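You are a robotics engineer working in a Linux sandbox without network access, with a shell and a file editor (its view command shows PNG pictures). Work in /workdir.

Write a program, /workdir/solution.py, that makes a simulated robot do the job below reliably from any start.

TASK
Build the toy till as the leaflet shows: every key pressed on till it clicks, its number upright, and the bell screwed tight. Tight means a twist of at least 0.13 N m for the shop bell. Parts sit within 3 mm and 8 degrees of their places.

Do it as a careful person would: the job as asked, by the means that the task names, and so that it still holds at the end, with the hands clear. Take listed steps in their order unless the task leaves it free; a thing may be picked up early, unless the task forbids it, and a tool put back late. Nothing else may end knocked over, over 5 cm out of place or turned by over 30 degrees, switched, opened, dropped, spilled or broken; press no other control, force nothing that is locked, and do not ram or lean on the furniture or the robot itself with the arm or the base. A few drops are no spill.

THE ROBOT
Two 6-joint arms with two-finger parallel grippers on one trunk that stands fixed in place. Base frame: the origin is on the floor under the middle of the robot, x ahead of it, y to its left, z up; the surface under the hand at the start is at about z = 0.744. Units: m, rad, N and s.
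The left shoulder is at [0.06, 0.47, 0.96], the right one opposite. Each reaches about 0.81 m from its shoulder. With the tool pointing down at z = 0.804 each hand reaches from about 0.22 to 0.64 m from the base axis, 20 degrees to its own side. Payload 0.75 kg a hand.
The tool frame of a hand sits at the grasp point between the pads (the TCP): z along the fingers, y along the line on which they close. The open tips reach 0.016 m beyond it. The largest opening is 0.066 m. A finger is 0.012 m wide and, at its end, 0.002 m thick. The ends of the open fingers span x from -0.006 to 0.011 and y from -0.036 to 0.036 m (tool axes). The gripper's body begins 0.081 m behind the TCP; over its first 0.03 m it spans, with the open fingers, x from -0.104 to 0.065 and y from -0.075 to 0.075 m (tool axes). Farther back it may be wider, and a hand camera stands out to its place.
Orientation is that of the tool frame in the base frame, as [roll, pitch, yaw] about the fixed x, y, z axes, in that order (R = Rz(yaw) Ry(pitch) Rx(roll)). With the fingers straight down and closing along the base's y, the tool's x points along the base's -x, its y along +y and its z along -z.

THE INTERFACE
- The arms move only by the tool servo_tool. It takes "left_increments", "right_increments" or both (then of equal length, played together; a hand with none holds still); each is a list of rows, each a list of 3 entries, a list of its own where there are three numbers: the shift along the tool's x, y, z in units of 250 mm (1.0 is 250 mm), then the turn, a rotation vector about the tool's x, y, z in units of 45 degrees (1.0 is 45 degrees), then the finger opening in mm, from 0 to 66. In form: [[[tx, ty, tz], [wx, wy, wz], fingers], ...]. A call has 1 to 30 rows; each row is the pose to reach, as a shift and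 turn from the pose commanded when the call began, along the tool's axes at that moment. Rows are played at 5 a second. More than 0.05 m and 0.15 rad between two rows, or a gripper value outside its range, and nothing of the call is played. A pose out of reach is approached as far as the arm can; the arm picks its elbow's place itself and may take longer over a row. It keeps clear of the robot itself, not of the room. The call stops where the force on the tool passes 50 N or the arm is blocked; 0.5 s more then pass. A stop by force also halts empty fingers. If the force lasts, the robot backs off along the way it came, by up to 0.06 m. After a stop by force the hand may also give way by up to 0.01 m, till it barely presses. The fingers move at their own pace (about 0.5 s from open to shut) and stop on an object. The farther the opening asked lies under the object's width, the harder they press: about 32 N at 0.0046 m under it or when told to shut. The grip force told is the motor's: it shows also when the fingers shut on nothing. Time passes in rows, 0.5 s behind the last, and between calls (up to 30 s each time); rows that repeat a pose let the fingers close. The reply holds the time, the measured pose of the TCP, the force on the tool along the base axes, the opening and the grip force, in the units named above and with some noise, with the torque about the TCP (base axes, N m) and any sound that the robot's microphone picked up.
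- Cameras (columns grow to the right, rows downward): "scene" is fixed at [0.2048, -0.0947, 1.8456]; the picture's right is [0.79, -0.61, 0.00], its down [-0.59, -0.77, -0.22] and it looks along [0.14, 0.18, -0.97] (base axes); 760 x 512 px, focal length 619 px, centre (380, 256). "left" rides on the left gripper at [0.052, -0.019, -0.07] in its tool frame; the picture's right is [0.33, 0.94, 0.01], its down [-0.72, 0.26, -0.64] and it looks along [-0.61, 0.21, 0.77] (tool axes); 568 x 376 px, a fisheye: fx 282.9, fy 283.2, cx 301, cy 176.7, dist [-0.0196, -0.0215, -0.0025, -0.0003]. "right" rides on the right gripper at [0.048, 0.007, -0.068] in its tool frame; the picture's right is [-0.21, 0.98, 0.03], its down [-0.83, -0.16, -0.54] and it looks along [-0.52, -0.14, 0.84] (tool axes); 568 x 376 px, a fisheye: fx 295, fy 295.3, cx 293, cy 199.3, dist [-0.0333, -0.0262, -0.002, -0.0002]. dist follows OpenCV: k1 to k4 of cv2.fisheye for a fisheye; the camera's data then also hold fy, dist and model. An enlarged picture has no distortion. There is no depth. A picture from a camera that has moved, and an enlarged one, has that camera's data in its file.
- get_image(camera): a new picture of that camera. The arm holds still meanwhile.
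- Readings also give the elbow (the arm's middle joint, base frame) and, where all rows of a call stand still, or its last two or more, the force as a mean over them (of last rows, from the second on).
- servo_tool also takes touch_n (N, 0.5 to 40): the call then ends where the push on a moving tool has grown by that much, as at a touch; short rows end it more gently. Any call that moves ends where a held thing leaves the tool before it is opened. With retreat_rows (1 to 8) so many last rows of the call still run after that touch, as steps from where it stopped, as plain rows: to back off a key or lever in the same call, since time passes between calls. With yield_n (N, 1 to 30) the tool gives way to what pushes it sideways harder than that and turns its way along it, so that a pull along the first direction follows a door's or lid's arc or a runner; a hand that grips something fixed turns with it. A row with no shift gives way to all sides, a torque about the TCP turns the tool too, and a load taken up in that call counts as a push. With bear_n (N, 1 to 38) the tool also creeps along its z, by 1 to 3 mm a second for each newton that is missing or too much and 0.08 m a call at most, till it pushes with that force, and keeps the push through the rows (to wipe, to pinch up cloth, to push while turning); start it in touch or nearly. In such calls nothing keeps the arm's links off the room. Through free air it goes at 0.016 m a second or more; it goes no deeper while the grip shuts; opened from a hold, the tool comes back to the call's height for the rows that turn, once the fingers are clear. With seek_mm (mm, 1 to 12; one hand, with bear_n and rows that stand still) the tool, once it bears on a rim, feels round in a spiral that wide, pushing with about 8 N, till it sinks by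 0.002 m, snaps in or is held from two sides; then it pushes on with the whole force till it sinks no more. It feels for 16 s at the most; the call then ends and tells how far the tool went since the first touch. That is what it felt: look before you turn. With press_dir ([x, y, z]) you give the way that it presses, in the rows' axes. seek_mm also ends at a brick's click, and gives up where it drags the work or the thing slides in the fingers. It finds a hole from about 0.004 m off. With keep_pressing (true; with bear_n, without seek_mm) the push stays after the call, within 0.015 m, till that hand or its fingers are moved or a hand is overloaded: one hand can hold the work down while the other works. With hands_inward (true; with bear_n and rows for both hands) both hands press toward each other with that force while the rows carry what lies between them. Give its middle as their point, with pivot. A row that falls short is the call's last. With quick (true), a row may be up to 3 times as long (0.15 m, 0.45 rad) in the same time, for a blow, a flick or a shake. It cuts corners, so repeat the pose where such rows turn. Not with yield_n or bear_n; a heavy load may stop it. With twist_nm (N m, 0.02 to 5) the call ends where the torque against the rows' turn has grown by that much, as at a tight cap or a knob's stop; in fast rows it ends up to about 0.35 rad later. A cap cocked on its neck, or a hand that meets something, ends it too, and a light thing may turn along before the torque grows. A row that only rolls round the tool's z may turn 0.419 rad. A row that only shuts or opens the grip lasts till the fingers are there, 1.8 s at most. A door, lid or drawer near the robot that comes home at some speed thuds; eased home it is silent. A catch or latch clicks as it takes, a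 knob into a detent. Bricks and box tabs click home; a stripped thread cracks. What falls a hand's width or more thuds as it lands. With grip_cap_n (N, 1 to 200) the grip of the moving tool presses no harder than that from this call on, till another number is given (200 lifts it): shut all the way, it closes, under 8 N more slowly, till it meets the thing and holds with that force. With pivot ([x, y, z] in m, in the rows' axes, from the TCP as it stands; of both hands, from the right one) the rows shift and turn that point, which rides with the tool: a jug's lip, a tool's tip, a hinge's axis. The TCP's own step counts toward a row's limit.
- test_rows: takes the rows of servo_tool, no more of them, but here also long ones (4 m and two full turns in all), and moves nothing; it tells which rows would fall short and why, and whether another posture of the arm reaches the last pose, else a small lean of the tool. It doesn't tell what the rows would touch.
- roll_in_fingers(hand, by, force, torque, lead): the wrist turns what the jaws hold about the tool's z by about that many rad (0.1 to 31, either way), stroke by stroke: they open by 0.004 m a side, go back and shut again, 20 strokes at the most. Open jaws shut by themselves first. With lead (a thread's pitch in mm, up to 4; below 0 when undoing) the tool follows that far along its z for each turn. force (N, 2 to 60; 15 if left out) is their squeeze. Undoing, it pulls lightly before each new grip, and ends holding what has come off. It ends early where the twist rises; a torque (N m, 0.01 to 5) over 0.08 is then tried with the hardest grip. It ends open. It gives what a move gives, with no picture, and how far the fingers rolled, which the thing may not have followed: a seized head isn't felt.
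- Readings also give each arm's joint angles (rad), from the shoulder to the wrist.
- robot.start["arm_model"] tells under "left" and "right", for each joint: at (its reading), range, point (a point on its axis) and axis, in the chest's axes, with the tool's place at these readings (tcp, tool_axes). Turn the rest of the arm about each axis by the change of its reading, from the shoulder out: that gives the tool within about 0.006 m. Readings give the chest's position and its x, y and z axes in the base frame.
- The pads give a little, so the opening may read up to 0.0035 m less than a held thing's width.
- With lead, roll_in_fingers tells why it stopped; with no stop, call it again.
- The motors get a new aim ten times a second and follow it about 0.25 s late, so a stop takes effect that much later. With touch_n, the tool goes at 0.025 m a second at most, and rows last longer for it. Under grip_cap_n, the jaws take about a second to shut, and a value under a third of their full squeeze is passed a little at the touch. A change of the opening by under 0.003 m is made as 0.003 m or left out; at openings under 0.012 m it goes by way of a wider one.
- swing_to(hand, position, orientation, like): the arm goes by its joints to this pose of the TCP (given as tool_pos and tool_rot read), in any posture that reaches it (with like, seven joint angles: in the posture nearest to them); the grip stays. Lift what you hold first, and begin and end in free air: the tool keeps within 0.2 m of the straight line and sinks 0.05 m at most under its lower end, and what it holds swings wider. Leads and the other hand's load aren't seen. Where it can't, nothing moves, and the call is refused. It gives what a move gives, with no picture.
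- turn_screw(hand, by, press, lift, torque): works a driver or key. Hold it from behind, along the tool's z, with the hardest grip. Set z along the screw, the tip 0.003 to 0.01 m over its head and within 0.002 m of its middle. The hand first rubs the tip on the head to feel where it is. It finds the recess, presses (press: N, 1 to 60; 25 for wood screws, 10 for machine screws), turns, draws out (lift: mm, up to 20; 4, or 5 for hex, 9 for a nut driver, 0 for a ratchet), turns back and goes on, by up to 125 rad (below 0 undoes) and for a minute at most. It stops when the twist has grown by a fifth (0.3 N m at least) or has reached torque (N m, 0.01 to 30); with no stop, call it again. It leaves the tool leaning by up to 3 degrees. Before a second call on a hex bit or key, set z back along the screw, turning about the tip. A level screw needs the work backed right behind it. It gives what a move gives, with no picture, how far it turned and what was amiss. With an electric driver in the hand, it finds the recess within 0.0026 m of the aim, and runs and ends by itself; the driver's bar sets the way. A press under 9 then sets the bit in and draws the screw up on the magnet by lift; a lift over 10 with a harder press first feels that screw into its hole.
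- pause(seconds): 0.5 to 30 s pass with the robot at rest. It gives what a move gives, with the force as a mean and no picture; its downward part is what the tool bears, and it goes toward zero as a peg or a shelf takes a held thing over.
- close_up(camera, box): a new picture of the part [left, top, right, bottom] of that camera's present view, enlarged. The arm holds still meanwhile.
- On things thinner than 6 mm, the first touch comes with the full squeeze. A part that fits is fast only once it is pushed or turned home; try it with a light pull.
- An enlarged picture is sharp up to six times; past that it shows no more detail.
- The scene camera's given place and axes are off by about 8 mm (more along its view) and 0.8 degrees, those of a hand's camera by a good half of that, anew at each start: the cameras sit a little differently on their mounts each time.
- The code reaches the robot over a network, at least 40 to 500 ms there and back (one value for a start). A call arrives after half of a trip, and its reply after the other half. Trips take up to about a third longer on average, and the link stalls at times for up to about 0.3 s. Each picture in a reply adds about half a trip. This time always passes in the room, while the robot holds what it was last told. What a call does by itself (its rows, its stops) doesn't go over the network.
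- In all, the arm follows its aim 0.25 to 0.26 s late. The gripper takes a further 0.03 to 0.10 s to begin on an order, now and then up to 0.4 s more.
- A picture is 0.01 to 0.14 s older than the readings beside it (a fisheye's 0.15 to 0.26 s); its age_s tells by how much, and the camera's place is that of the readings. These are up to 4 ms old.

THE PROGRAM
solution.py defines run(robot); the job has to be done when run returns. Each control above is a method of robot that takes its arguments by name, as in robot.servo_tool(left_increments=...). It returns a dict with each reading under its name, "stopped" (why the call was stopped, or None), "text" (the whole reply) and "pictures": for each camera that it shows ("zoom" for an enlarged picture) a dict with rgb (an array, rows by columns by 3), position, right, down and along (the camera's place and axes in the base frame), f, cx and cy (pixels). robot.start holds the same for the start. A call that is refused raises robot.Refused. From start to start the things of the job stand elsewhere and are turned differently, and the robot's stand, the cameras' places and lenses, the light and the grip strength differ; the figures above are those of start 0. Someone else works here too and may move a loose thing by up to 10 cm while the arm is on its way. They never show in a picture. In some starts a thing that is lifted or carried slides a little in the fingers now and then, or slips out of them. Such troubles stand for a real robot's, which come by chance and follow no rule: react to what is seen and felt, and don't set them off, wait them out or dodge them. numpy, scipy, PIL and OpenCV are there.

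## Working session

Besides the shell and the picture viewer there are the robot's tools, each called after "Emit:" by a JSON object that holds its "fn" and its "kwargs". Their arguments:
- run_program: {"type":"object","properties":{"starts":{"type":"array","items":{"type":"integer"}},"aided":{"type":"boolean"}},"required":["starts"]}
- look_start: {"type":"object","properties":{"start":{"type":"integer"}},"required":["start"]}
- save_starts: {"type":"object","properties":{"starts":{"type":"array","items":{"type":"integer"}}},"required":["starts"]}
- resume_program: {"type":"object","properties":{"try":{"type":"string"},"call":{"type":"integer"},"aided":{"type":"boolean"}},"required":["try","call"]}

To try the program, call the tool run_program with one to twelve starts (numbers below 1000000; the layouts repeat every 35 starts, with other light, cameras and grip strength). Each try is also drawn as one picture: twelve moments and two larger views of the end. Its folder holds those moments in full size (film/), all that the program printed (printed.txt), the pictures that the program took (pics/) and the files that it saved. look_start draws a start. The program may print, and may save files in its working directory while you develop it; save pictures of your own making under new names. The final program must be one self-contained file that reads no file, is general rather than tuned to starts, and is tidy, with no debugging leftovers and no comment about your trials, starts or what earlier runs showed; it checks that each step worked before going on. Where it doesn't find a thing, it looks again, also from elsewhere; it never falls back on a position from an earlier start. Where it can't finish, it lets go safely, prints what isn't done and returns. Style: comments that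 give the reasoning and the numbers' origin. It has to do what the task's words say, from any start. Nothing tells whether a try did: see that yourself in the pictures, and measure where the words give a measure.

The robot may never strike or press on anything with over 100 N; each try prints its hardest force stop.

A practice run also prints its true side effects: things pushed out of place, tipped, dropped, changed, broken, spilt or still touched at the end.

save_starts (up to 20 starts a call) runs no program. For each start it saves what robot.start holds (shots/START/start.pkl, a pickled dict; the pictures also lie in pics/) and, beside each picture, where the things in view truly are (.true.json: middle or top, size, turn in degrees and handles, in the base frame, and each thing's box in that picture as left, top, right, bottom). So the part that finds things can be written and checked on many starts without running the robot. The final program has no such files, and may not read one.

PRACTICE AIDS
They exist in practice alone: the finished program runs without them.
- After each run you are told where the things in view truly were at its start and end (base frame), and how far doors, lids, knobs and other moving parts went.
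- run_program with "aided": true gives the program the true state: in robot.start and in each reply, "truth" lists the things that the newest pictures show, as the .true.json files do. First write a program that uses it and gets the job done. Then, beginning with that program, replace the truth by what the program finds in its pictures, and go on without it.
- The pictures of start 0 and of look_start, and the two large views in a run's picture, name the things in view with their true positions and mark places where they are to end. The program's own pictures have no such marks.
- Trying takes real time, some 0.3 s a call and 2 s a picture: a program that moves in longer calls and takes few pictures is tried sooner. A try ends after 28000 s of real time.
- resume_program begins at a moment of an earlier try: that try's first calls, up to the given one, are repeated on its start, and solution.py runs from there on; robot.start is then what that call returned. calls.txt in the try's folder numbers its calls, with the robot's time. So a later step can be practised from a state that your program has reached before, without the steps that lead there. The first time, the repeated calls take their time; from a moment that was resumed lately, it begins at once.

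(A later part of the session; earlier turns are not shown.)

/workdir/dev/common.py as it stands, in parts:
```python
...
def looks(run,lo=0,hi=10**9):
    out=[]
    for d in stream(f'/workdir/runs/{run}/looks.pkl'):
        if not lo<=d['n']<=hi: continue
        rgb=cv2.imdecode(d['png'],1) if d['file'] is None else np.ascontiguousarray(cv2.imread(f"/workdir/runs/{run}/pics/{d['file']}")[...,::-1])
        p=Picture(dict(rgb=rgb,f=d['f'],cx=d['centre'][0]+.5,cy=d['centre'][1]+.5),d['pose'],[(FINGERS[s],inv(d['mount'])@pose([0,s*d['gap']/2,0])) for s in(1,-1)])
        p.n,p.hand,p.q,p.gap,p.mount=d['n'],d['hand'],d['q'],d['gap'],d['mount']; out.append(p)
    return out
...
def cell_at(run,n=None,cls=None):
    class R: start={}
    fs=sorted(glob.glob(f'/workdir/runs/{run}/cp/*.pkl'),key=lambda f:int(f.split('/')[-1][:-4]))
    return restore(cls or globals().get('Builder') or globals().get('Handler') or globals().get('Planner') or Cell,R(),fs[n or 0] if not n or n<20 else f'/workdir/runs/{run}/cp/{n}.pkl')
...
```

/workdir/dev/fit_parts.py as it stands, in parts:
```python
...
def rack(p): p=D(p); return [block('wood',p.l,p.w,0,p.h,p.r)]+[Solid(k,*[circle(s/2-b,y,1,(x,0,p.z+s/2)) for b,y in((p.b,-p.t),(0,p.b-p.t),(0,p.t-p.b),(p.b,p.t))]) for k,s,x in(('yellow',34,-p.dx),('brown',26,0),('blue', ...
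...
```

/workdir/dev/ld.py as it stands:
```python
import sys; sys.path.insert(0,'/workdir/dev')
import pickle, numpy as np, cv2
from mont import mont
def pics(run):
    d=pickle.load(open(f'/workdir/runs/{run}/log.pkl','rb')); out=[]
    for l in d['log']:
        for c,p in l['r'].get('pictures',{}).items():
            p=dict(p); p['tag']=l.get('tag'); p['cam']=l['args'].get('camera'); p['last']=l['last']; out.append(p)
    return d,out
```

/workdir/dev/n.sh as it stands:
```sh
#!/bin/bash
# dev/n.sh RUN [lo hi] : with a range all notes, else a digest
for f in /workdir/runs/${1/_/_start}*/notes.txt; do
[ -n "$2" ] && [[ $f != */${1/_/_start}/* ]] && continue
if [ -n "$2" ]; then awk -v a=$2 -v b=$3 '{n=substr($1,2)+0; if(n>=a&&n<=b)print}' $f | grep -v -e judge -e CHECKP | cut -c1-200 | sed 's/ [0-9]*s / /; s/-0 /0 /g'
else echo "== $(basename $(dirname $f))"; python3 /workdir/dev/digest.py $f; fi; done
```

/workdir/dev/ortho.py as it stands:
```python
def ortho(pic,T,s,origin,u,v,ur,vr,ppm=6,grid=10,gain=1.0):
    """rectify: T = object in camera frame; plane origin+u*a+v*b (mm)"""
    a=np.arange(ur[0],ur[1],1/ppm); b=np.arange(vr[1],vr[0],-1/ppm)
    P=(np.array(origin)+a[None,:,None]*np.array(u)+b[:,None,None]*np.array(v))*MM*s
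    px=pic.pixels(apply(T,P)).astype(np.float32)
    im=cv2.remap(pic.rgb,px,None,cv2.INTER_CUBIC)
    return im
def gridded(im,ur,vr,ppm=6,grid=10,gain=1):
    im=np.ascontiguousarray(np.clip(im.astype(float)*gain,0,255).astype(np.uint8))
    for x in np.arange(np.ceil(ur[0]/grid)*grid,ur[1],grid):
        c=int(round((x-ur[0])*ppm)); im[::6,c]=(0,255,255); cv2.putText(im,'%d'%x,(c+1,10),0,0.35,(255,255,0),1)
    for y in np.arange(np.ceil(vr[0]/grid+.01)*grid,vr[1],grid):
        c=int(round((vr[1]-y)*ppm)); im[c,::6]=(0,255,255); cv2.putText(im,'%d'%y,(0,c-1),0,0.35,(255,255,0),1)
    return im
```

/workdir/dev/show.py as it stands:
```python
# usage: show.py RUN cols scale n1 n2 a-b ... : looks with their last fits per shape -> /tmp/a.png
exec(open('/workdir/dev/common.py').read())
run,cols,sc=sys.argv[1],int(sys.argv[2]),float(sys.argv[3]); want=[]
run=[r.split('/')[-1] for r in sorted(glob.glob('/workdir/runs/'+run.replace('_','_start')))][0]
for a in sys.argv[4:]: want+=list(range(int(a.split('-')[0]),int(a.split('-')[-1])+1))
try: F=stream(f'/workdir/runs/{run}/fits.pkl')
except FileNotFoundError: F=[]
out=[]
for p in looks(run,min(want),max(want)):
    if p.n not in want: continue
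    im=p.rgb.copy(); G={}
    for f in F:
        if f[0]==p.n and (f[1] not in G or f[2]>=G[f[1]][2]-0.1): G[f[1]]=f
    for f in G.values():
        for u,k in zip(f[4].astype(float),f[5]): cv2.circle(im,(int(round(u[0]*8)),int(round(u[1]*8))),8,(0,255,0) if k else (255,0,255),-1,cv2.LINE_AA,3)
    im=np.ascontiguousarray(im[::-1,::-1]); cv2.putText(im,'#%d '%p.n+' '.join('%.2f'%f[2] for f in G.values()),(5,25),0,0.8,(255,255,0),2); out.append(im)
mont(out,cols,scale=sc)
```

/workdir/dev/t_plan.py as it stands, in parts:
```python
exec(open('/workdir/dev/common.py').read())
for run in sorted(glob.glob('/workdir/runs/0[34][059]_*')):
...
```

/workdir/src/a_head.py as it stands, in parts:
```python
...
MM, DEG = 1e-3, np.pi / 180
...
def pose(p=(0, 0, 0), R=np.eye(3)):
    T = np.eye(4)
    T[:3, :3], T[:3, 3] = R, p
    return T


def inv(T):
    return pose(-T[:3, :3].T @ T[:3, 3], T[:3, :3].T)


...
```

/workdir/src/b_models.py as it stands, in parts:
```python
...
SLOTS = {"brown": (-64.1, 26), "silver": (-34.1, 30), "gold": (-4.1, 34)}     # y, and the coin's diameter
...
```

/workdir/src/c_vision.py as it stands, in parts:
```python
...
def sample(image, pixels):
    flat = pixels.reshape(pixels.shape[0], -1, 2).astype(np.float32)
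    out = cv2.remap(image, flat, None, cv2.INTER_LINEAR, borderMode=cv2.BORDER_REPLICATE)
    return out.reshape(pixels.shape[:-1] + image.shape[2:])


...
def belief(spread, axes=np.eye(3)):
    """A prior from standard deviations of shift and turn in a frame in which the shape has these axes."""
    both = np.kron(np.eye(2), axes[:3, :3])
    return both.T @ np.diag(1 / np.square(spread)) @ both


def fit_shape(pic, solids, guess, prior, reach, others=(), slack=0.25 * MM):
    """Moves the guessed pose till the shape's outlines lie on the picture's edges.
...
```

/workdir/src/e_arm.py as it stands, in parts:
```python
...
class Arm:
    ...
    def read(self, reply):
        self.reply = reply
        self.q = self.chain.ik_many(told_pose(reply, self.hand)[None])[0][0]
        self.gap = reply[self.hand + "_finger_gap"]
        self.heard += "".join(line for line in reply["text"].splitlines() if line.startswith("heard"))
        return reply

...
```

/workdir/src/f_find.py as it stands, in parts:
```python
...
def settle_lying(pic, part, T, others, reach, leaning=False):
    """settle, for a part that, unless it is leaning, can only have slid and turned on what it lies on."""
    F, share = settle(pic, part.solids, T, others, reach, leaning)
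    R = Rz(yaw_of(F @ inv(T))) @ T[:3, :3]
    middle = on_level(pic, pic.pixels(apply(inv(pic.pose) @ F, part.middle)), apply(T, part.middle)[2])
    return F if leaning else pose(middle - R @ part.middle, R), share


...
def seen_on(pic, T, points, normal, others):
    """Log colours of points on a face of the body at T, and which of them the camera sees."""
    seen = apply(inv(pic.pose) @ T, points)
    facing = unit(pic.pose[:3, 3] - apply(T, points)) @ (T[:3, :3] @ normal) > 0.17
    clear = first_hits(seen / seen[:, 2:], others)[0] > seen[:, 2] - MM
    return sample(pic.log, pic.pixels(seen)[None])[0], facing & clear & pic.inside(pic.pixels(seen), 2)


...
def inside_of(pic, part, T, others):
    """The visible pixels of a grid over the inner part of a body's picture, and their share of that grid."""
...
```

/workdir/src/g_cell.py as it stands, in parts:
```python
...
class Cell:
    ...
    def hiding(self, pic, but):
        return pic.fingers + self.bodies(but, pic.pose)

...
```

Emit:
{"fn": "run_program", "kwargs": {"starts": [1050,2067,3084,4100,5136,6151,7170,8186]}}

```text
start 1050: the program ran to its end; ended at 1200 s after 910 calls; force stops 0; side effects: none; picture: runs/048_start1050/film.png
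truly, at the start (base frame, m): till body middle [0.477, -0.036, 0.783], turned -96.0 degrees; cash insert middle [0.574, 0.24, 0.761], turned 91.0 degrees; display post middle [0.369, -0.244, 0.777], turned -176.0 degrees; price display middle [0.609, -0.28, 0.764], turned 108.0 degrees; paper roll middle [0.424, -0.354, 0.76], turned -29.0 degrees; gold play coin middle [0.287, -0.262, 0.765], turned 78.0 degrees; silver play coin middle [0.306, -0.171, 0.763], turned 78.0 degrees; brown play coin middle [0.296, -0.217, 0.761], turned 78.0 degrees; number five key middle [0.258, 0.12, 0.752], turned -4.0 degrees; number seven key middle [0.455, 0.439, 0.752], turned -7.0 degrees; number two key middle [0.307, -0.091, 0.752], turned -172.0 degrees; number nine key middle [0.463, 0.124, 0.752], turned 106.0 degrees; number one key middle [0.343, 0.463, 0.752], turned -174.0 degrees; number zero key middle [0.267, 0.08, 0.752], turned 30.0 degrees; number eight key middle [0.536, 0.121, 0.752], turned -18.0 degrees; number three key middle [0.327, 0.374, 0.752], turned -28.0 degrees
truly, at the end (base frame, m): till body middle [0.354, -0.007, 0.783], turned -167.0 degrees; cash insert middle [0.347, 0.028, 0.767], turned -167.0 degrees; display post middle [0.414, -0.055, 0.828], turned -167.0 degrees; price display middle [0.414, -0.055, 0.868], turned -167.0 degrees; paper roll middle [0.29, -0.074, 0.814], turned -167.0 degrees; gold play coin middle [0.276, -0.02, 0.811], turned -168.0 degrees; silver play coin middle [0.268, 0.008, 0.809], turned -167.0 degrees; brown play coin middle [0.262, 0.037, 0.807], turned -167.0 degrees; number five key middle [0.396, 0.025, 0.802], turned -167.0 degrees; number seven key middle [0.439, -0.002, 0.802], turned -167.0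 degrees; number two key middle [0.388, 0.06, 0.802], turned -167.0 degrees; number nine key middle [0.369, -0.018, 0.802], turned -167.0 degrees; number one key middle [0.423, 0.068, 0.802], turned -167.0 degrees; number zero key middle [0.316, 0.044, 0.802], turned -167.0 degrees; number eight key middle [0.404, -0.01, 0.802], turned -167.0 degrees; number three key middle [0.353, 0.052, 0.802], turned -167.0 degrees
bell: tightened with 0.25 N m
The till is built.
real 1312 s, cpu 60 s, 458 MB

start 2067: the program ran to its end; ended at 1462 s after 990 calls; force stops 0; side effects: none; picture: runs/048_start2067/film.png
truly, at the start (base frame, m): till body middle [0.563, -0.127, 0.779], turned -86.0 degrees; cash insert middle [0.504, 0.263, 0.758], turned 102.0 degrees; display post middle [0.415, -0.239, 0.773], turned -122.0 degrees; price display middle [0.717, -0.39, 0.761], turned 54.0 degrees; paper roll middle [0.335, -0.489, 0.757], turned -114.0 degrees; gold play coin middle [0.394, -0.377, 0.761], turned 116.0 degrees; silver play coin middle [0.434, -0.46, 0.76], turned -64.0 degrees; brown play coin middle [0.415, -0.42, 0.758], turned 115.0 degrees; number five key middle [0.298, -0.195, 0.748], turned 163.0 degrees; number seven key middle [0.356, 0.227, 0.748], turned 23.0 degrees; number two key middle [0.386, 0.062, 0.748], turned -111.0 degrees; number nine key middle [0.31, 0.299, 0.748], turned -142.0 degrees; number one key middle [0.289, 0.243, 0.748], turned -20.0 degrees; number zero key middle [0.259, 0.148, 0.748], turned -103.0 degrees; number eight key middle [0.5, 0.038, 0.748], turned -32.0 degrees; number three key middle [0.575, 0.026, 0.748], turned 3.0 degrees
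truly, at the end (base frame, m): till body middle [0.368, -0.001, 0.779], turned -166.0 degrees; cash insert middle [0.36, 0.033, 0.764], turned -166.0 degrees; display post middle [0.429, -0.047, 0.824], turned 14.0 degrees; price display middle [0.429, -0.047, 0.863], turned -166.0 degrees; paper roll middle [0.306, -0.069, 0.81], turned 14.0 degrees; gold play coin middle [0.289, -0.017, 0.807], turned 13.0 degrees; silver play coin middle [0.283, 0.013, 0.805], turned -166.0 degrees; brown play coin middle [0.277, 0.041, 0.803], turned 13.0 degrees; number five key middle [0.409, 0.032, 0.798], turned -166.0 degrees; number seven key middle [0.452, 0.005, 0.798], turned -166.0 degrees; number two key middle [0.401, 0.066, 0.798], turned -167.0 degrees; number nine key middle [0.383, -0.011, 0.798], turned -166.0 degrees; number one key middle [0.435, 0.075, 0.798], turned -166.0 degrees; number zero key middle [0.33, 0.049, 0.798], turned -166.0 degrees; number eight key middle [0.418, -0.003, 0.798], turned -166.0 degrees; number three key middle [0.366, 0.058, 0.798], turned -166.0 degrees
bell: tightened with 0.22 N m
The till is built.
real 1502 s, cpu 60 s, 405 MB

start 3084: the program ran to its end; ended at 1621 s after 1235 calls; force stops 0; side effects: none; picture: runs/048_start3084/film.png
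truly, at the start (base frame, m): till body middle [0.564, -0.039, 0.778], turned 164.0 degrees; cash insert middle [0.587, 0.266, 0.756], turned -179.0 degrees; display post middle [0.653, -0.263, 0.772], turned -56.0 degrees; price display middle [0.365, -0.101, 0.759], turned -147.0 degrees; paper roll middle [0.592, -0.379, 0.755], turned 14.0 degrees; gold play coin middle [0.348, -0.289, 0.76], turned 122.0 degrees; silver play coin middle [0.398, -0.37, 0.758], turned 123.0 degrees; brown play coin middle [0.374, -0.33, 0.756], turned -57.0 degrees; number five key middle [0.406, 0.148, 0.746], turned 79.0 degrees; number seven key middle [0.63, 0.12, 0.746], turned 8.0 degrees; number two key middle [0.407, 0.321, 0.746], turned -28.0 degrees; number nine key middle [0.29, 0.031, 0.746], turned 111.0 degrees; number one key middle [0.467, 0.106, 0.746], turned -82.0 degrees; number zero key middle [0.354, 0.128, 0.746], turned 137.0 degrees; number eight key middle [0.398, 0.225, 0.746], turned 13.0 degrees; number three key middle [0.388, 0.27, 0.746], turned -32.0 degrees
truly, at the end (base frame, m): till body middle [0.388, -0.005, 0.778], turned -165.0 degrees; cash insert middle [0.379, 0.03, 0.762], turned -165.0 degrees; display post middle [0.653, -0.263, 0.772], turned -56.0 degrees; price display middle [0.499, -0.329, 0.759], turned -119.0 degrees; paper roll middle [0.592, -0.379, 0.755], turned 14.0 degrees; gold play coin middle [0.348, -0.289, 0.76], turned 122.0 degrees; silver play coin middle [0.398, -0.37, 0.758], turned 123.0 degrees; brown play coin middle [0.374, -0.33, 0.756], turned -57.0 degrees; number five key middle [0.429, 0.03, 0.797], turned -164.0 degrees; number seven key middle [0.473, 0.004, 0.797], turned -164.0 degrees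; number two key middle [0.419, 0.065, 0.797], turned -164.0 degrees; number nine key middle [0.403, -0.015, 0.797], turned -165.0 degrees; number one key middle [0.454, 0.075, 0.797], turned -164.0 degrees; number zero key middle [0.347, 0.045, 0.797], turned -164.0 degrees; number eight key middle [0.438, -0.005, 0.797], turned -165.0 degrees; number three key middle [0.384, 0.055, 0.797], turned -164.0 degrees
the drawer sits askew in the fingers
the bell doesn't go into its seat
bell: tightened with 0.21 N m
the brown coin could not be taken
the brown coin could not be taken
the brown coin could not be taken
the brown coin could not be taken
the brown coin could not be taken
Stopped: the brown coin could not be taken. Not done: brown coin, silver coin, gold coin, roll, post, display
real 1696 s, cpu 81 s, 431 MB

start 4100: the program ran to its end; ended at 1283 s after 1023 calls; force stops 0; side effects: none; picture: runs/048_start4100/film.png
truly, at the start (base frame, m): till body middle [0.562, 0.036, 0.785], turned -48.0 degrees; cash insert middle [0.566, 0.351, 0.764], turned -80.0 degrees; display post middle [0.576, -0.25, 0.779], turned -151.0 degrees; price display middle [0.442, -0.053, 0.767], turned 107.0 degrees; paper roll middle [0.723, -0.319, 0.763], turned -23.0 degrees; gold play coin middle [0.352, -0.28, 0.768], turned 100.0 degrees; silver play coin middle [0.337, -0.192, 0.766], turned 100.0 degrees; brown play coin middle [0.344, -0.237, 0.764], turned 100.0 degrees; number five key middle [0.331, 0.084, 0.755], turned 76.0 degrees; number seven key middle [0.315, 0.469, 0.755], turned -173.0 degrees; number two key middle [0.37, -0.072, 0.755], turned -180.0 degrees; number nine key middle [0.31, 0.05, 0.755], turned 118.0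 degrees; number one key middle [0.312, 0.308, 0.755], turned -173.0 degrees; number zero key middle [0.374, 0.177, 0.755], turned -171.0 degrees; number eight key middle [0.458, 0.33, 0.755], turned 70.0 degrees; number three key middle [0.544, 0.216, 0.755], turned 61.0 degrees
truly, at the end (base frame, m): till body middle [0.4, 0.015, 0.785], turned -168.0 degrees; cash insert middle [0.394, 0.048, 0.77], turned -168.0 degrees; display post middle [0.456, -0.032, 0.828], turned -168.0 degrees; price display middle [0.456, -0.032, 0.866], turned -168.0 degrees; paper roll middle [0.338, -0.049, 0.814], turned 12.0 degrees; gold play coin middle [0.323, 0.003, 0.812], turned -169.0 degrees; silver play coin middle [0.319, 0.031, 0.81], turned -169.0 degrees; brown play coin middle [0.313, 0.058, 0.808], turned -168.0 degrees; number five key middle [0.441, 0.045, 0.803], turned -168.0 degrees; number seven key middle [0.481, 0.018, 0.803], turned -168.0 degrees; number two key middle [0.434, 0.078, 0.803], turned -168.0 degrees; number nine key middle [0.414, 0.004, 0.803], turned -168.0 degrees; number one key middle [0.467, 0.085, 0.803], turned -168.0 degrees; number zero key middle [0.364, 0.064, 0.803], turned -168.0 degrees; number eight key middle [0.448, 0.011, 0.803], turned -169.0 degrees; number three key middle [0.4, 0.071, 0.803], turned -168.0 degrees
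bell: tightened with 0.24 N m
The till is built.
real 1424 s, cpu 65 s, 463 MB

start 5136: the program ran to its end; ended at 1469 s after 973 calls; force stops 0; side effects: none; picture: runs/048_start5136/film.png
truly, at the start (base frame, m): till body middle [0.548, -0.082, 0.769], turned -103.0 degrees; cash insert middle [0.602, 0.226, 0.748], turned -10.0 degrees; display post middle [0.499, -0.471, 0.764], turned -6.0 degrees; price display middle [0.604, -0.412, 0.751], turned -91.0 degrees; paper roll middle [0.408, -0.167, 0.747], turned 42.0 degrees; gold play coin middle [0.414, -0.284, 0.752], turned 99.0 degrees; silver play coin middle [0.428, -0.375, 0.75], turned -78.0 degrees; brown play coin middle [0.421, -0.33, 0.748], turned 99.0 degrees; number five key middle [0.469, 0.47, 0.738], turned 45.0 degrees; number seven key middle [0.496, 0.124, 0.738], turned 74.0 degrees; number two key middle [0.474, 0.27, 0.738], turned -157.0 degrees; number nine key middle [0.295, 0.417, 0.738], turned -93.0 degrees; number one key middle [0.349, 0.031, 0.738], turned 59.0 degrees; number zero key middle [0.426, -0.034, 0.738], turned -17.0 degrees; number eight key middle [0.314, -0.076, 0.738], turned 162.0 degrees; number three key middle [0.462, 0.157, 0.738], turned 114.0 degrees
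truly, at the end (base frame, m): till body middle [0.405, -0.004, 0.769], turned -166.0 degrees; cash insert middle [0.398, 0.03, 0.754], turned -166.0 degrees; display post middle [0.465, -0.05, 0.814], turned 14.0 degrees; price display middle [0.465, -0.05, 0.853], turned -166.0 degrees; paper roll middle [0.344, -0.072, 0.8], turned 14.0 degrees; gold play coin middle [0.327, -0.02, 0.797], turned -167.0 degrees; number five key middle [0.446, 0.028, 0.788], turned -166.0 degrees; number seven key middle [0.488, 0.002, 0.788], turned -166.0 degrees; number two key middle [0.437, 0.063, 0.788], turned -166.0 degrees; number nine key middle [0.42, -0.015, 0.788], turned -166.0 degrees; number one key middle [0.471, 0.071, 0.788], turned -165.0 degrees; number zero key middle [0.366, 0.045, 0.788], turned -166.0 degrees; number eight key middle [0.454, -0.006, 0.788], turned -166.0 degrees; number three key middle [0.403, 0.054, 0.788], turned -166.0 degrees; number six key middle [0.411, 0.02, 0.788], turned -166.0 degrees; number four key middle [0.48, 0.037, 0.788], turned -166.0 degrees
bell: tightened with 0.25 N m
The till is built.
real 1503 s, cpu 61 s, 409 MB

start 6151: the program ran to its end; ended at 1705 s after 1012 calls; force stops 0; side effects: none; picture: runs/048_start6151/film.png
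truly, at the start (base frame, m): till body middle [0.548, -0.082, 0.769], turned -103.0 degrees; cash insert middle [0.602, 0.226, 0.748], turned -10.0 degrees; display post middle [0.499, -0.471, 0.764], turned -6.0 degrees; price display middle [0.604, -0.412, 0.751], turned -91.0 degrees; paper roll middle [0.408, -0.167, 0.747], turned 42.0 degrees; gold play coin middle [0.414, -0.284, 0.752], turned 99.0 degrees; silver play coin middle [0.428, -0.375, 0.75], turned -78.0 degrees; brown play coin middle [0.421, -0.33, 0.748], turned 99.0 degrees; number five key middle [0.469, 0.47, 0.738], turned 45.0 degrees; number seven key middle [0.496, 0.124, 0.738], turned 74.0 degrees; number two key middle [0.474, 0.27, 0.738], turned -157.0 degrees; number nine key middle [0.295, 0.417, 0.738], turned -93.0 degrees; number one key middle [0.349, 0.031, 0.738], turned 59.0 degrees; number zero key middle [0.426, -0.034, 0.738], turned -17.0 degrees; number eight key middle [0.314, -0.076, 0.738], turned 162.0 degrees; number three key middle [0.462, 0.157, 0.738], turned 114.0 degrees
truly, at the end (base frame, m): till body middle [0.405, -0.006, 0.769], turned -166.0 degrees; cash insert middle [0.398, 0.028, 0.754], turned -166.0 degrees; display post middle [0.465, -0.052, 0.814], turned 14.0 degrees; price display middle [0.465, -0.052, 0.853], turned -166.0 degrees; paper roll middle [0.344, -0.074, 0.8], turned 13.0 degrees; gold play coin middle [0.327, -0.021, 0.797], turned 13.0 degrees; silver play coin middle [0.32, 0.007, 0.795], turned 14.0 degrees; brown play coin middle [0.314, 0.036, 0.793], turned -166.0 degrees; number five key middle [0.446, 0.026, 0.788], turned -166.0 degrees; number seven key middle [0.488, 0.0, 0.788], turned -166.0 degrees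; number two key middle [0.437, 0.06, 0.788], turned -166.0 degrees; number nine key middle [0.42, -0.017, 0.788], turned -166.0 degrees; number one key middle [0.472, 0.069, 0.788], turned -166.0 degrees; number zero key middle [0.367, 0.043, 0.788], turned -166.0 degrees; number eight key middle [0.454, -0.009, 0.788], turned -166.0 degrees; number three key middle [0.403, 0.052, 0.788], turned -166.0 degrees
bell: tightened with 0.22 N m
The till is built.
real 1684 s, cpu 65 s, 454 MB

start 7170: the program ran to its end; ended at 1520 s after 947 calls; force stops 0; side effects: none; picture: runs/048_start7170/film.png
truly, at the start (base frame, m): till body middle [0.424, -0.052, 0.786], turned -118.0 degrees; cash insert middle [0.471, 0.27, 0.765], turned -90.0 degrees; display post middle [0.453, -0.401, 0.78], turned 70.0 degrees; price display middle [0.439, -0.496, 0.768], turned -51.0 degrees; paper roll middle [0.276, -0.023, 0.764], turned 148.0 degrees; gold play coin middle [0.273, -0.342, 0.769], turned -100.0 degrees; silver play coin middle [0.288, -0.253, 0.767], turned -100.0 degrees; brown play coin middle [0.28, -0.299, 0.765], turned 80.0 degrees; number five key middle [0.266, 0.171, 0.756], turned 126.0 degrees; number seven key middle [0.346, 0.13, 0.756], turned 87.0 degrees; number two key middle [0.232, 0.147, 0.756], turned 28.0 degrees; number nine key middle [0.347, 0.24, 0.756], turned 109.0 degrees; number one key middle [0.627, 0.339, 0.756], turned 64.0 degrees; number zero key middle [0.41, 0.375, 0.756], turned 23.0 degrees; number eight key middle [0.675, 0.16, 0.756], turned 142.0 degrees; number three key middle [0.274, 0.112, 0.756], turned -68.0 degrees
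truly, at the end (base frame, m): till body middle [0.354, -0.012, 0.786], turned 180.0 degrees; cash insert middle [0.355, 0.021, 0.771], turned 180.0 degrees; display post middle [0.399, -0.07, 0.829], turned 90.0 degrees; price display middle [0.4, -0.07, 0.867], turned 180.0 degrees; paper roll middle [0.279, -0.062, 0.816], turned 180.0 degrees; gold play coin middle [0.278, -0.008, 0.813], turned -1.0 degrees; silver play coin middle [0.278, 0.021, 0.811], turned 0.0 degrees; brown play coin middle [0.278, 0.05, 0.809], turned 180.0 degrees; number five key middle [0.4, 0.008, 0.804], turned 179.0 degrees; number seven key middle [0.434, -0.026, 0.804], turned 179.0 degrees; number two key middle [0.4, 0.043, 0.804], turned 179.0 degrees; number nine key middle [0.365, -0.026, 0.804], turned 179.0 degrees; number one key middle [0.435, 0.042, 0.804], turned 180.0 degrees; number zero key middle [0.329, 0.043, 0.804], turned 180.0 degrees; number eight key middle [0.4, -0.026, 0.804], turned 180.0 degrees; number three key middle [0.366, 0.043, 0.804], turned 179.0 degrees
bell: tightened with 0.22 N m
The till is built.
real 1541 s, cpu 56 s, 439 MB

start 8186: the program ran to its end; ended at 1628 s after 1090 calls; force stops 0; side effects: none; picture: runs/048_start8186/film.png
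truly, at the start (base frame, m): till body middle [0.448, -0.123, 0.78], turned 153.0 degrees; cash insert middle [0.653, 0.194, 0.756], turned 6.0 degrees; display post middle [0.467, -0.267, 0.773], turned 115.0 degrees; price display middle [0.551, -0.474, 0.76], turned -120.0 degrees; paper roll middle [0.357, -0.315, 0.755], turned -94.0 degrees; gold play coin middle [0.405, -0.459, 0.76], turned 110.0 degrees; silver play coin middle [0.439, -0.552, 0.758], turned 110.0 degrees; brown play coin middle [0.422, -0.507, 0.756], turned 110.0 degrees; number five key middle [0.497, 0.14, 0.746], turned 160.0 degrees; number seven key middle [0.365, 0.209, 0.746], turned 87.0 degrees; number two key middle [0.333, 0.143, 0.746], turned 11.0 degrees; number nine key middle [0.378, 0.056, 0.746], turned -65.0 degrees; number one key middle [0.522, 0.025, 0.746], turned 24.0 degrees; number zero key middle [0.309, 0.333, 0.746], turned -54.0 degrees; number eight key middle [0.512, 0.337, 0.746], turned 145.0 degrees; number three key middle [0.451, 0.017, 0.746], turned -126.0 degrees
truly, at the end (base frame, m): till body middle [0.4, -0.004, 0.78], turned 179.0 degrees; cash insert middle [0.401, 0.033, 0.763], turned 179.0 degrees; display post middle [0.449, -0.068, 0.827], turned 89.0 degrees; price display middle [0.449, -0.069, 0.869], turned 179.0 degrees; paper roll middle [0.316, -0.057, 0.812], turned -1.0 degrees; gold play coin middle [0.317, 0.001, 0.809], turned -1.0 degrees; silver play coin middle [0.318, 0.033, 0.807], turned -2.0 degrees; brown play coin middle [0.317, 0.064, 0.805], turned -2.0 degrees; number five key middle [0.451, 0.018, 0.799], turned 179.0 degrees; number seven key middle [0.488, -0.021, 0.799], turned 179.0 degrees; number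 two key middle [0.452, 0.056, 0.799], turned 179.0 degrees; number nine key middle [0.412, -0.019, 0.799], turned 179.0 degrees; number one key middle [0.49, 0.055, 0.799], turned 179.0 degrees; number zero key middle [0.374, 0.057, 0.799], turned 179.0 degrees; number eight key middle [0.45, -0.02, 0.799], turned 178.0 degrees; number three key middle [0.414, 0.056, 0.799], turned 179.0 degrees
bell: tightened with 0.21 N m
the key 4 is not on its stem
The till is built.
real 1670 s, cpu 65 s, 406 MB
```

```bash
cd /workdir && grep -n "before brown" runs/048_start3084/notes.txt; n=$(grep "before brown" runs/048_start3084/notes.txt | cut -d' ' -f1 | tr -d '#'); dev/n.sh 048_3084 $n $((n+14)) | cut -c1-120; OMP_NUM_THREADS=1 python3 dev/show.py 048_3084 3 0.6 $((n+1))-$((n+7)); python3 - <<'E'
import cv2,glob,numpy as np
a=cv2.imread('/tmp/a.png'); f=cv2.imread(sorted(glob.glob('/workdir/runs/048_start5136/film/*'))[-1])
r=f.astype(int); m=(r[...,2]-r[...,1]>70).astype(np.uint8); m=cv2.morphologyEx(m,cv2.MORPH_CLOSE,np.ones((9,9))); m[:int(f.shape[0]*.35)]=0
n,l,s,c=cv2.connectedComponentsWithStats(m); x,y=c[1+s[1:,4].argmax()].astype(int)
crop=cv2.resize(f[y-80:y+80,x-80:x+80],(a.shape[0],)*2,interpolation=cv2.INTER_CUBIC)
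cv2.imwrite('/tmp/a.png',np.hstack([a,crop]))
E
```

```text
656:#955 1244s CHECKPOINT before brown
#955 proud total 0.82 <-0.1 0.1 -1.1 y0.2 t0.0>
#955 plan brown right 0.07 0.93 <376.9 -337.9 773.6 y121.6 t179.4> None
#960 coin silver [-0.52 -0.42 -0.12] 0.92
#960 coin gold [-0.25 -0.34 -0.7] 1
#960 see_again brown 0 None
#963 identify [0.37 -0.33 0.75] 0.16 rack 1
#963 coin silver [-0.19 -0.05 0.27] 1
#963 coin brown [-0.34 -0.64 -0.62] 0.97
#963 coin gold [-0.06 -0.13 -0.45] 0.95
#963 find brown 0.97 <372.9 -333.7 754.8 y121.4 t1.7>
#963 plan brown right 0.09 0.94 <375.1 -336.3 773.6 y121.4 t178.3> None
#965 coin silver [-0.5 -0.4 -0.11] 0.94
#965 coin gold [-0.25 -0.33 -0.7] 0.98
#965 see_again brown 0 None
#968 identify [0.37 -0.33 0.75] 0.15 rack 0.97
#968 coin silver [-0.21 -0.07 0.26] 1
#968 coin brown [-0.37 -0.66 -0.64] 0.97
#968 coin gold [-0.06 -0.13 -0.47] 0.97
#968 find brown 0.97 <374.2 -335.5 754.8 y121.1 t1.5>
#968 plan brown right 0.08 0.94 <376.3 -338.1 773.6 y121.1 t178.5> None
```

View /tmp/a.png

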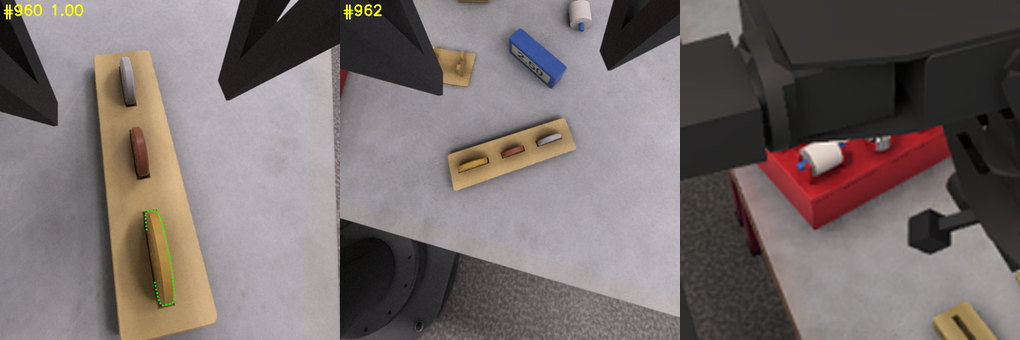

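```bash
cd /workdir && cat > /tmp/t.py <<'E'
exec(open('/workdir/dev/common.py').read())
import re
rows=[]
for run in sorted(glob.glob('/workdir/runs/04[05678]_*')):
    r=run.split('/')[-1]; txt=open(run+'/notes.txt').read()
    for name in SLOTS:
        m=re.search(r'#(\d+) \S+ CHECKPOINT before '+name+r'.*?#(\d+) \S+ see_again '+name,txt,re.S)
        if not m: continue
        c=cell_at(r,int(m[1])); pic=looks(r,int(m[2]),int(m[2]))[0]; rack=c.parts['rack']
        if name=='brown': X0={n:round((inv(rack.pose)@c.parts[n].pose)[0,3]/MM/c.scale/47.5)*47.5 for n in SLOTS}; R0=rack.pose
        others=c.hiding(pic,[rack]+[p for p in c.pieces if p.on is rack])
        T,share=settle_lying(pic,rack,rack.pose,others,8*MM)
        if share<0.7 or T[:3,0]@R0[:3,0]<0: continue
        place=lambda name,x: T @ pose(np.array([x, 0, SLOTS[name][1] / 2 + 4]) * MM * rack.scale)
        wood, visible = seen_on(pic, T, np.array([(x, y, 13) for x in (-70, -24, 24, 70) for y in (-15, 15)]) * MM * rack.scale, Z, others)
        others = others + [(rack.solids, inv(pic.pose) @ T)]
        for n,x in X0.items():
            pixels, in_view = inside_of(pic, c.parts["brown"], place("brown", x), others)
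            if in_view<0.6: continue
            st=np.median(sample(pic.log, pixels)[0], 0) - np.median(wood[visible], 0)
            fit = fit_shape(pic, c.parts[n].solids, inv(pic.pose) @ place(n, x),belief([2 * MM, 0.7 * MM, 0.5 * MM, 0.05, 0.001, 0.02]), 2 * MM, others, 0.3 * MM)
            there=list(SLOTS).index(n)>=list(SLOTS).index(name)
            rows.append((n if there else 'empty',st[0],st[0]-st[2],st[0]-st[1]-0.15*(st[1]-st[2]),fit.share))
            if '3084' in r: print(n,st.round(2).tolist(),fit.share)
np.set_printoptions(precision=2)
for k in (*SLOTS,'empty'):
    A=np.array([x[1:] for x in rows if x[0]==k]); print(k,len(A))
    for j,l in enumerate(('r','r-b','red','share')): v=np.sort(A[:,j]); print('  ',l,v[:4],np.median(v).round(2),v[-4:])
E
OMP_NUM_THREADS=1 python3 /tmp/t.py
```

```text
brown [-0.6399999856948853, -0.9300000071525574, -0.8999999761581421] 0.9722222222222222
silver [-0.5199999809265137, -0.41999998688697815, -0.11999999731779099] 0.9166666666666666
gold [-0.25, -0.3400000035762787, -0.699999988079071] 1.0
brown 39
   r [-0.64 -0.47 -0.46 -0.4 ] -0.23 [-0.06 -0.01  0.01  0.08]
   r-b [0.2  0.25 0.26 0.33] 0.5 [0.74 0.8  0.85 0.88]
   red [0.21 0.23 0.23 0.24] 0.31 [0.41 0.42 0.42 0.43]
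   share [0.89 0.92 0.94 0.94] 1.0 [1. 1. 1. 1.]
silver 74
   r [-0.54 -0.52 -0.48 -0.42] -0.15 [0.09 0.1  0.17 0.25]
   r-b [-0.64 -0.58 -0.57 -0.56] -0.44 [-0.35 -0.32 -0.31 -0.29]
   red [-0.17 -0.17 -0.17 -0.17] -0.1 [-0.05 -0.05 -0.04 -0.02]
   share [0.75 0.84 0.84 0.86] 1.0 [1. 1. 1. 1.]
gold 93
   r [-0.52 -0.34 -0.3  -0.29] -0.04 [0.26 0.28 0.31 0.35]
   r-b [0.29 0.34 0.35 0.35] 0.67 [1.03 1.08 1.08 1.09]
   red [-0.16 -0.15 -0.14 -0.14] -0.0 [0.07 0.09 0.1  0.11]
   share [0.64 0.75 0.89 0.89] 1.0 [1. 1. 1. 1.]
empty 97
   r [-1.59 -1.31 -1.31 -1.28] -1.0 [-0.65 -0.65 -0.63 -0.61]
   r-b [-0.07 -0.07 -0.05 -0.04] 0.06 [0.19 0.2  0.22 0.36]
   red [0.01 0.01 0.01 0.01] 0.04 [0.09 0.09 0.09 0.1 ]
   share [0.56 0.67 0.67 0.69] 0.84 [1. 1. 1. 1.]
```

```bash
cd /workdir && cat >> /tmp/t.py <<'E'
for w in (0.5,1,2):
    for k in ('gold','empty'):
        A=np.array([x[1:] for x in rows if x[0]==k]); v=np.sort(A[:,0]+w*A[:,1]); print(w,k,v[:3],v[-3:])
E
OMP_NUM_THREADS=1 python3 /tmp/t.py | tail -6; dev/n.sh 048_ | cut -c1-170 | grep -v "find brown\|could not be taken" | head -50
```

```text
0.5 gold [-0.17 -0.04 -0.03] [0.67 0.68 0.73]
0.5 empty [-1.41 -1.24 -1.23] [-0.63 -0.62 -0.61]
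1 gold [0.1  0.19 0.19] [1.08 1.09 1.15]
1 empty [-1.23 -1.23 -1.18] [-0.6 -0.6 -0.6]
2 gold [0.39 0.58 0.64] [2.01 2.11 2.18]
2 empty [-1.29 -1.18 -1.13] [-0.57 -0.56 -0.55]
== 048_start1050
#594 see_held 5 0.78 20.2 [1.6 -0.41 -3.5 -0.41 -0.45 -1.6] 
#908 1195s picks 26 | tries drawer:6 silver:2 | proud 19 drawer:-1.0 bell:-2.2 0:1.2 total:-1.4
== 048_start2067
#988 1457s picks 28 | tries drawer:6 5:2 6:2 | proud 19 roll:1.3 display:1.3
== 048_start3084
#366 see_held drawer 0.39 51.5 [-1.1 0.48 3 10.5 13.9 -10.2] 
#367 see_held drawer 0.38 51.5 [-1.1 0.49 3.1 11.6 13.7 -10] 
#367 TROUBLE the drawer sits askew in the fingers  
#369 see_held drawer 0.4 51.5 [-1.1 0.51 3.4 15.3 16.3 -10] 
#371 see_held drawer 0.36 51.5 [-1.1 0.48 3 11.5 11.1 -9.6] 
#495 TROUBLE the bell doesn't go into its seat  
#677 see_held 7 0.94 20.3 [-0.43 0.08 3.3 -3.8 0.47 3.1] 
#941 see_held total 0.92 20.3 [0.26 0.21 3.3 1.9 2.8 7] 
#1233 1617s picks 25 | tries drawer:6 bell:12 | proud 13 drawer:1.3 total:-1.1
== 048_start4100
#200 find bell 0.92 <561.8 -315.8 753.3 y-1.3 t0.0> 
#412 see_held drawer 0.57 48.9 [0.06 0.04 0.04 1.5 2.8 0.4] x4
#903 see_held gold 0.51 3.5 [11.7 0.43 2.6 -8.9 0.02 3.1] 
#1020 1278s picks 28 | tries drawer:6 | proud 19 7:1.2 total:-1.4 gold:-1.1
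== 048_start5136
#971 1463s picks 29 | tries drawer:6 bell:2 | proud 19 bell:-2.4 total:-1.1 silver:1.1 display:1.2
== 048_start6151
#291 see_held 0 0.94 19.8 [-3.1 0.3 3.5 2.2 -1.6 -0.66] 
#383 see_held drawer 0.55 50.2 [0.19 -0.24 -0.53 4.7 0.03 1.8] x3
#386 see_held drawer 0.56 50.2 [0.03 0.06 0 1.4 -0.37 0.37] 
#390 see_held drawer 0.54 50.2 [-0.01 0 -0.02 0.03 -2.8 -0.75] 
#397 see_held drawer 0.46 50.2 [-0.04 0 0.03 -1 -2.6 -0.57] 
#1010 1698s picks 29 | tries drawer:6 | proud 19 drawer:1.0 bell:-2.4 total:-1.1 roll:1.3 display:1.4
== 048_start7170
#945 1514s picks 28 | tries drawer:6 | proud 19 bell:-2.3
== 048_start8186
#197 find 7 0.91 <431.5 137.9 746.2 y80.7 t0.0> 
#619 see_held 4 0.93 21.3 [4.4 -0.06 -3.4 -1.8 -436 0.1] x3
#691 TROUBLE the key 4 is not on its stem  
#883 see_held total 0.17 23.5 [0.08 -0.16 4 0.05 -0.01 -1] 
#887 see_held total 0.2 23.5 [0.14 0.01 4.2 1.2 -0.11 -2] 
#1088 1622s picks 29 | tries drawer:6 4:9 | proud 19 drawer:-1.2 bell:-2.9 7:1.4 gold:2.1
```

```bash
cd /workdir && ls && wc -l src/*.py && grep -n "def coins_in_rack" -A75 src/f_find.py
```

```text
dev
old
pics
runs
shots
solution.py
src
start0
   109 src/a_head.py
    99 src/b_models.py
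   127 src/b_parts.py
   195 src/c_vision.py
   106 src/d_kin.py
   214 src/e_arm.py
   305 src/f_find.py
   336 src/g_cell.py
   199 src/h_plan.py
   339 src/i_hand.py
   346 src/j_build.py
  2375 total
282:def coins_in_rack(pic, parts, T, others):
283-    """The coins seen in the slots of the rack at pose T, as (coin, score, pose). The slots are 47.5 mm apart.
284-
285-    Against the rack's own wood, in whatever light, silver is bluer, and copper is redder than brass is.
286-    """
287-    def place(name, x):
288-        return T @ pose(np.array([x, 0, SLOTS[name][1] / 2 + 4]) * MM * rack.scale)
289-
290-    rack, steps = parts["rack"], {}
291-    wood, visible = seen_on(pic, T, np.array([(x, y, 13) for x in (-70, -24, 24, 70) for y in (-15, 15)]) * MM * rack.scale, Z, others)
292-    others = others + [(rack.solids, inv(pic.pose) @ T)]
293-    for x in (-47.5, 0, 47.5):
294-        pixels, in_view = inside_of(pic, parts["brown"], place("brown", x), others)
295-        if in_view > 0.6 and visible.sum() > 3:
296-            steps[x] = np.median(sample(pic.log, pixels)[0], 0) - np.median(wood[visible], 0)
297-    redness = {x: r - g - 0.15 * (g - b) for x, (r, g, b) in steps.items() if r > -0.6 and r - b > 0.12}
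298-    names = {x: "silver" for x, (r, g, b) in steps.items() if r > -0.6 and b - r > 0.15}
299-    names.update({x: "brown" if red > (np.mean([*redness.values()]) if len(redness) == 2 else 0.14) else "gold" for x, red in redness.items()})
300-    for x, name in names.items():
301-        fit = fit_shape(pic, parts[name].solids, inv(pic.pose) @ place(name, x),
302-                        belief([2 * MM, 0.7 * MM, 0.5 * MM, 0.05, 0.001, 0.02]), 2 * MM, others, 0.3 * MM)
303-        note("coin", name, steps[x], fit.share)
304-        if fit.share > 0.6:
305-            yield parts[name], fit.share, pic.pose @ fit.T
```

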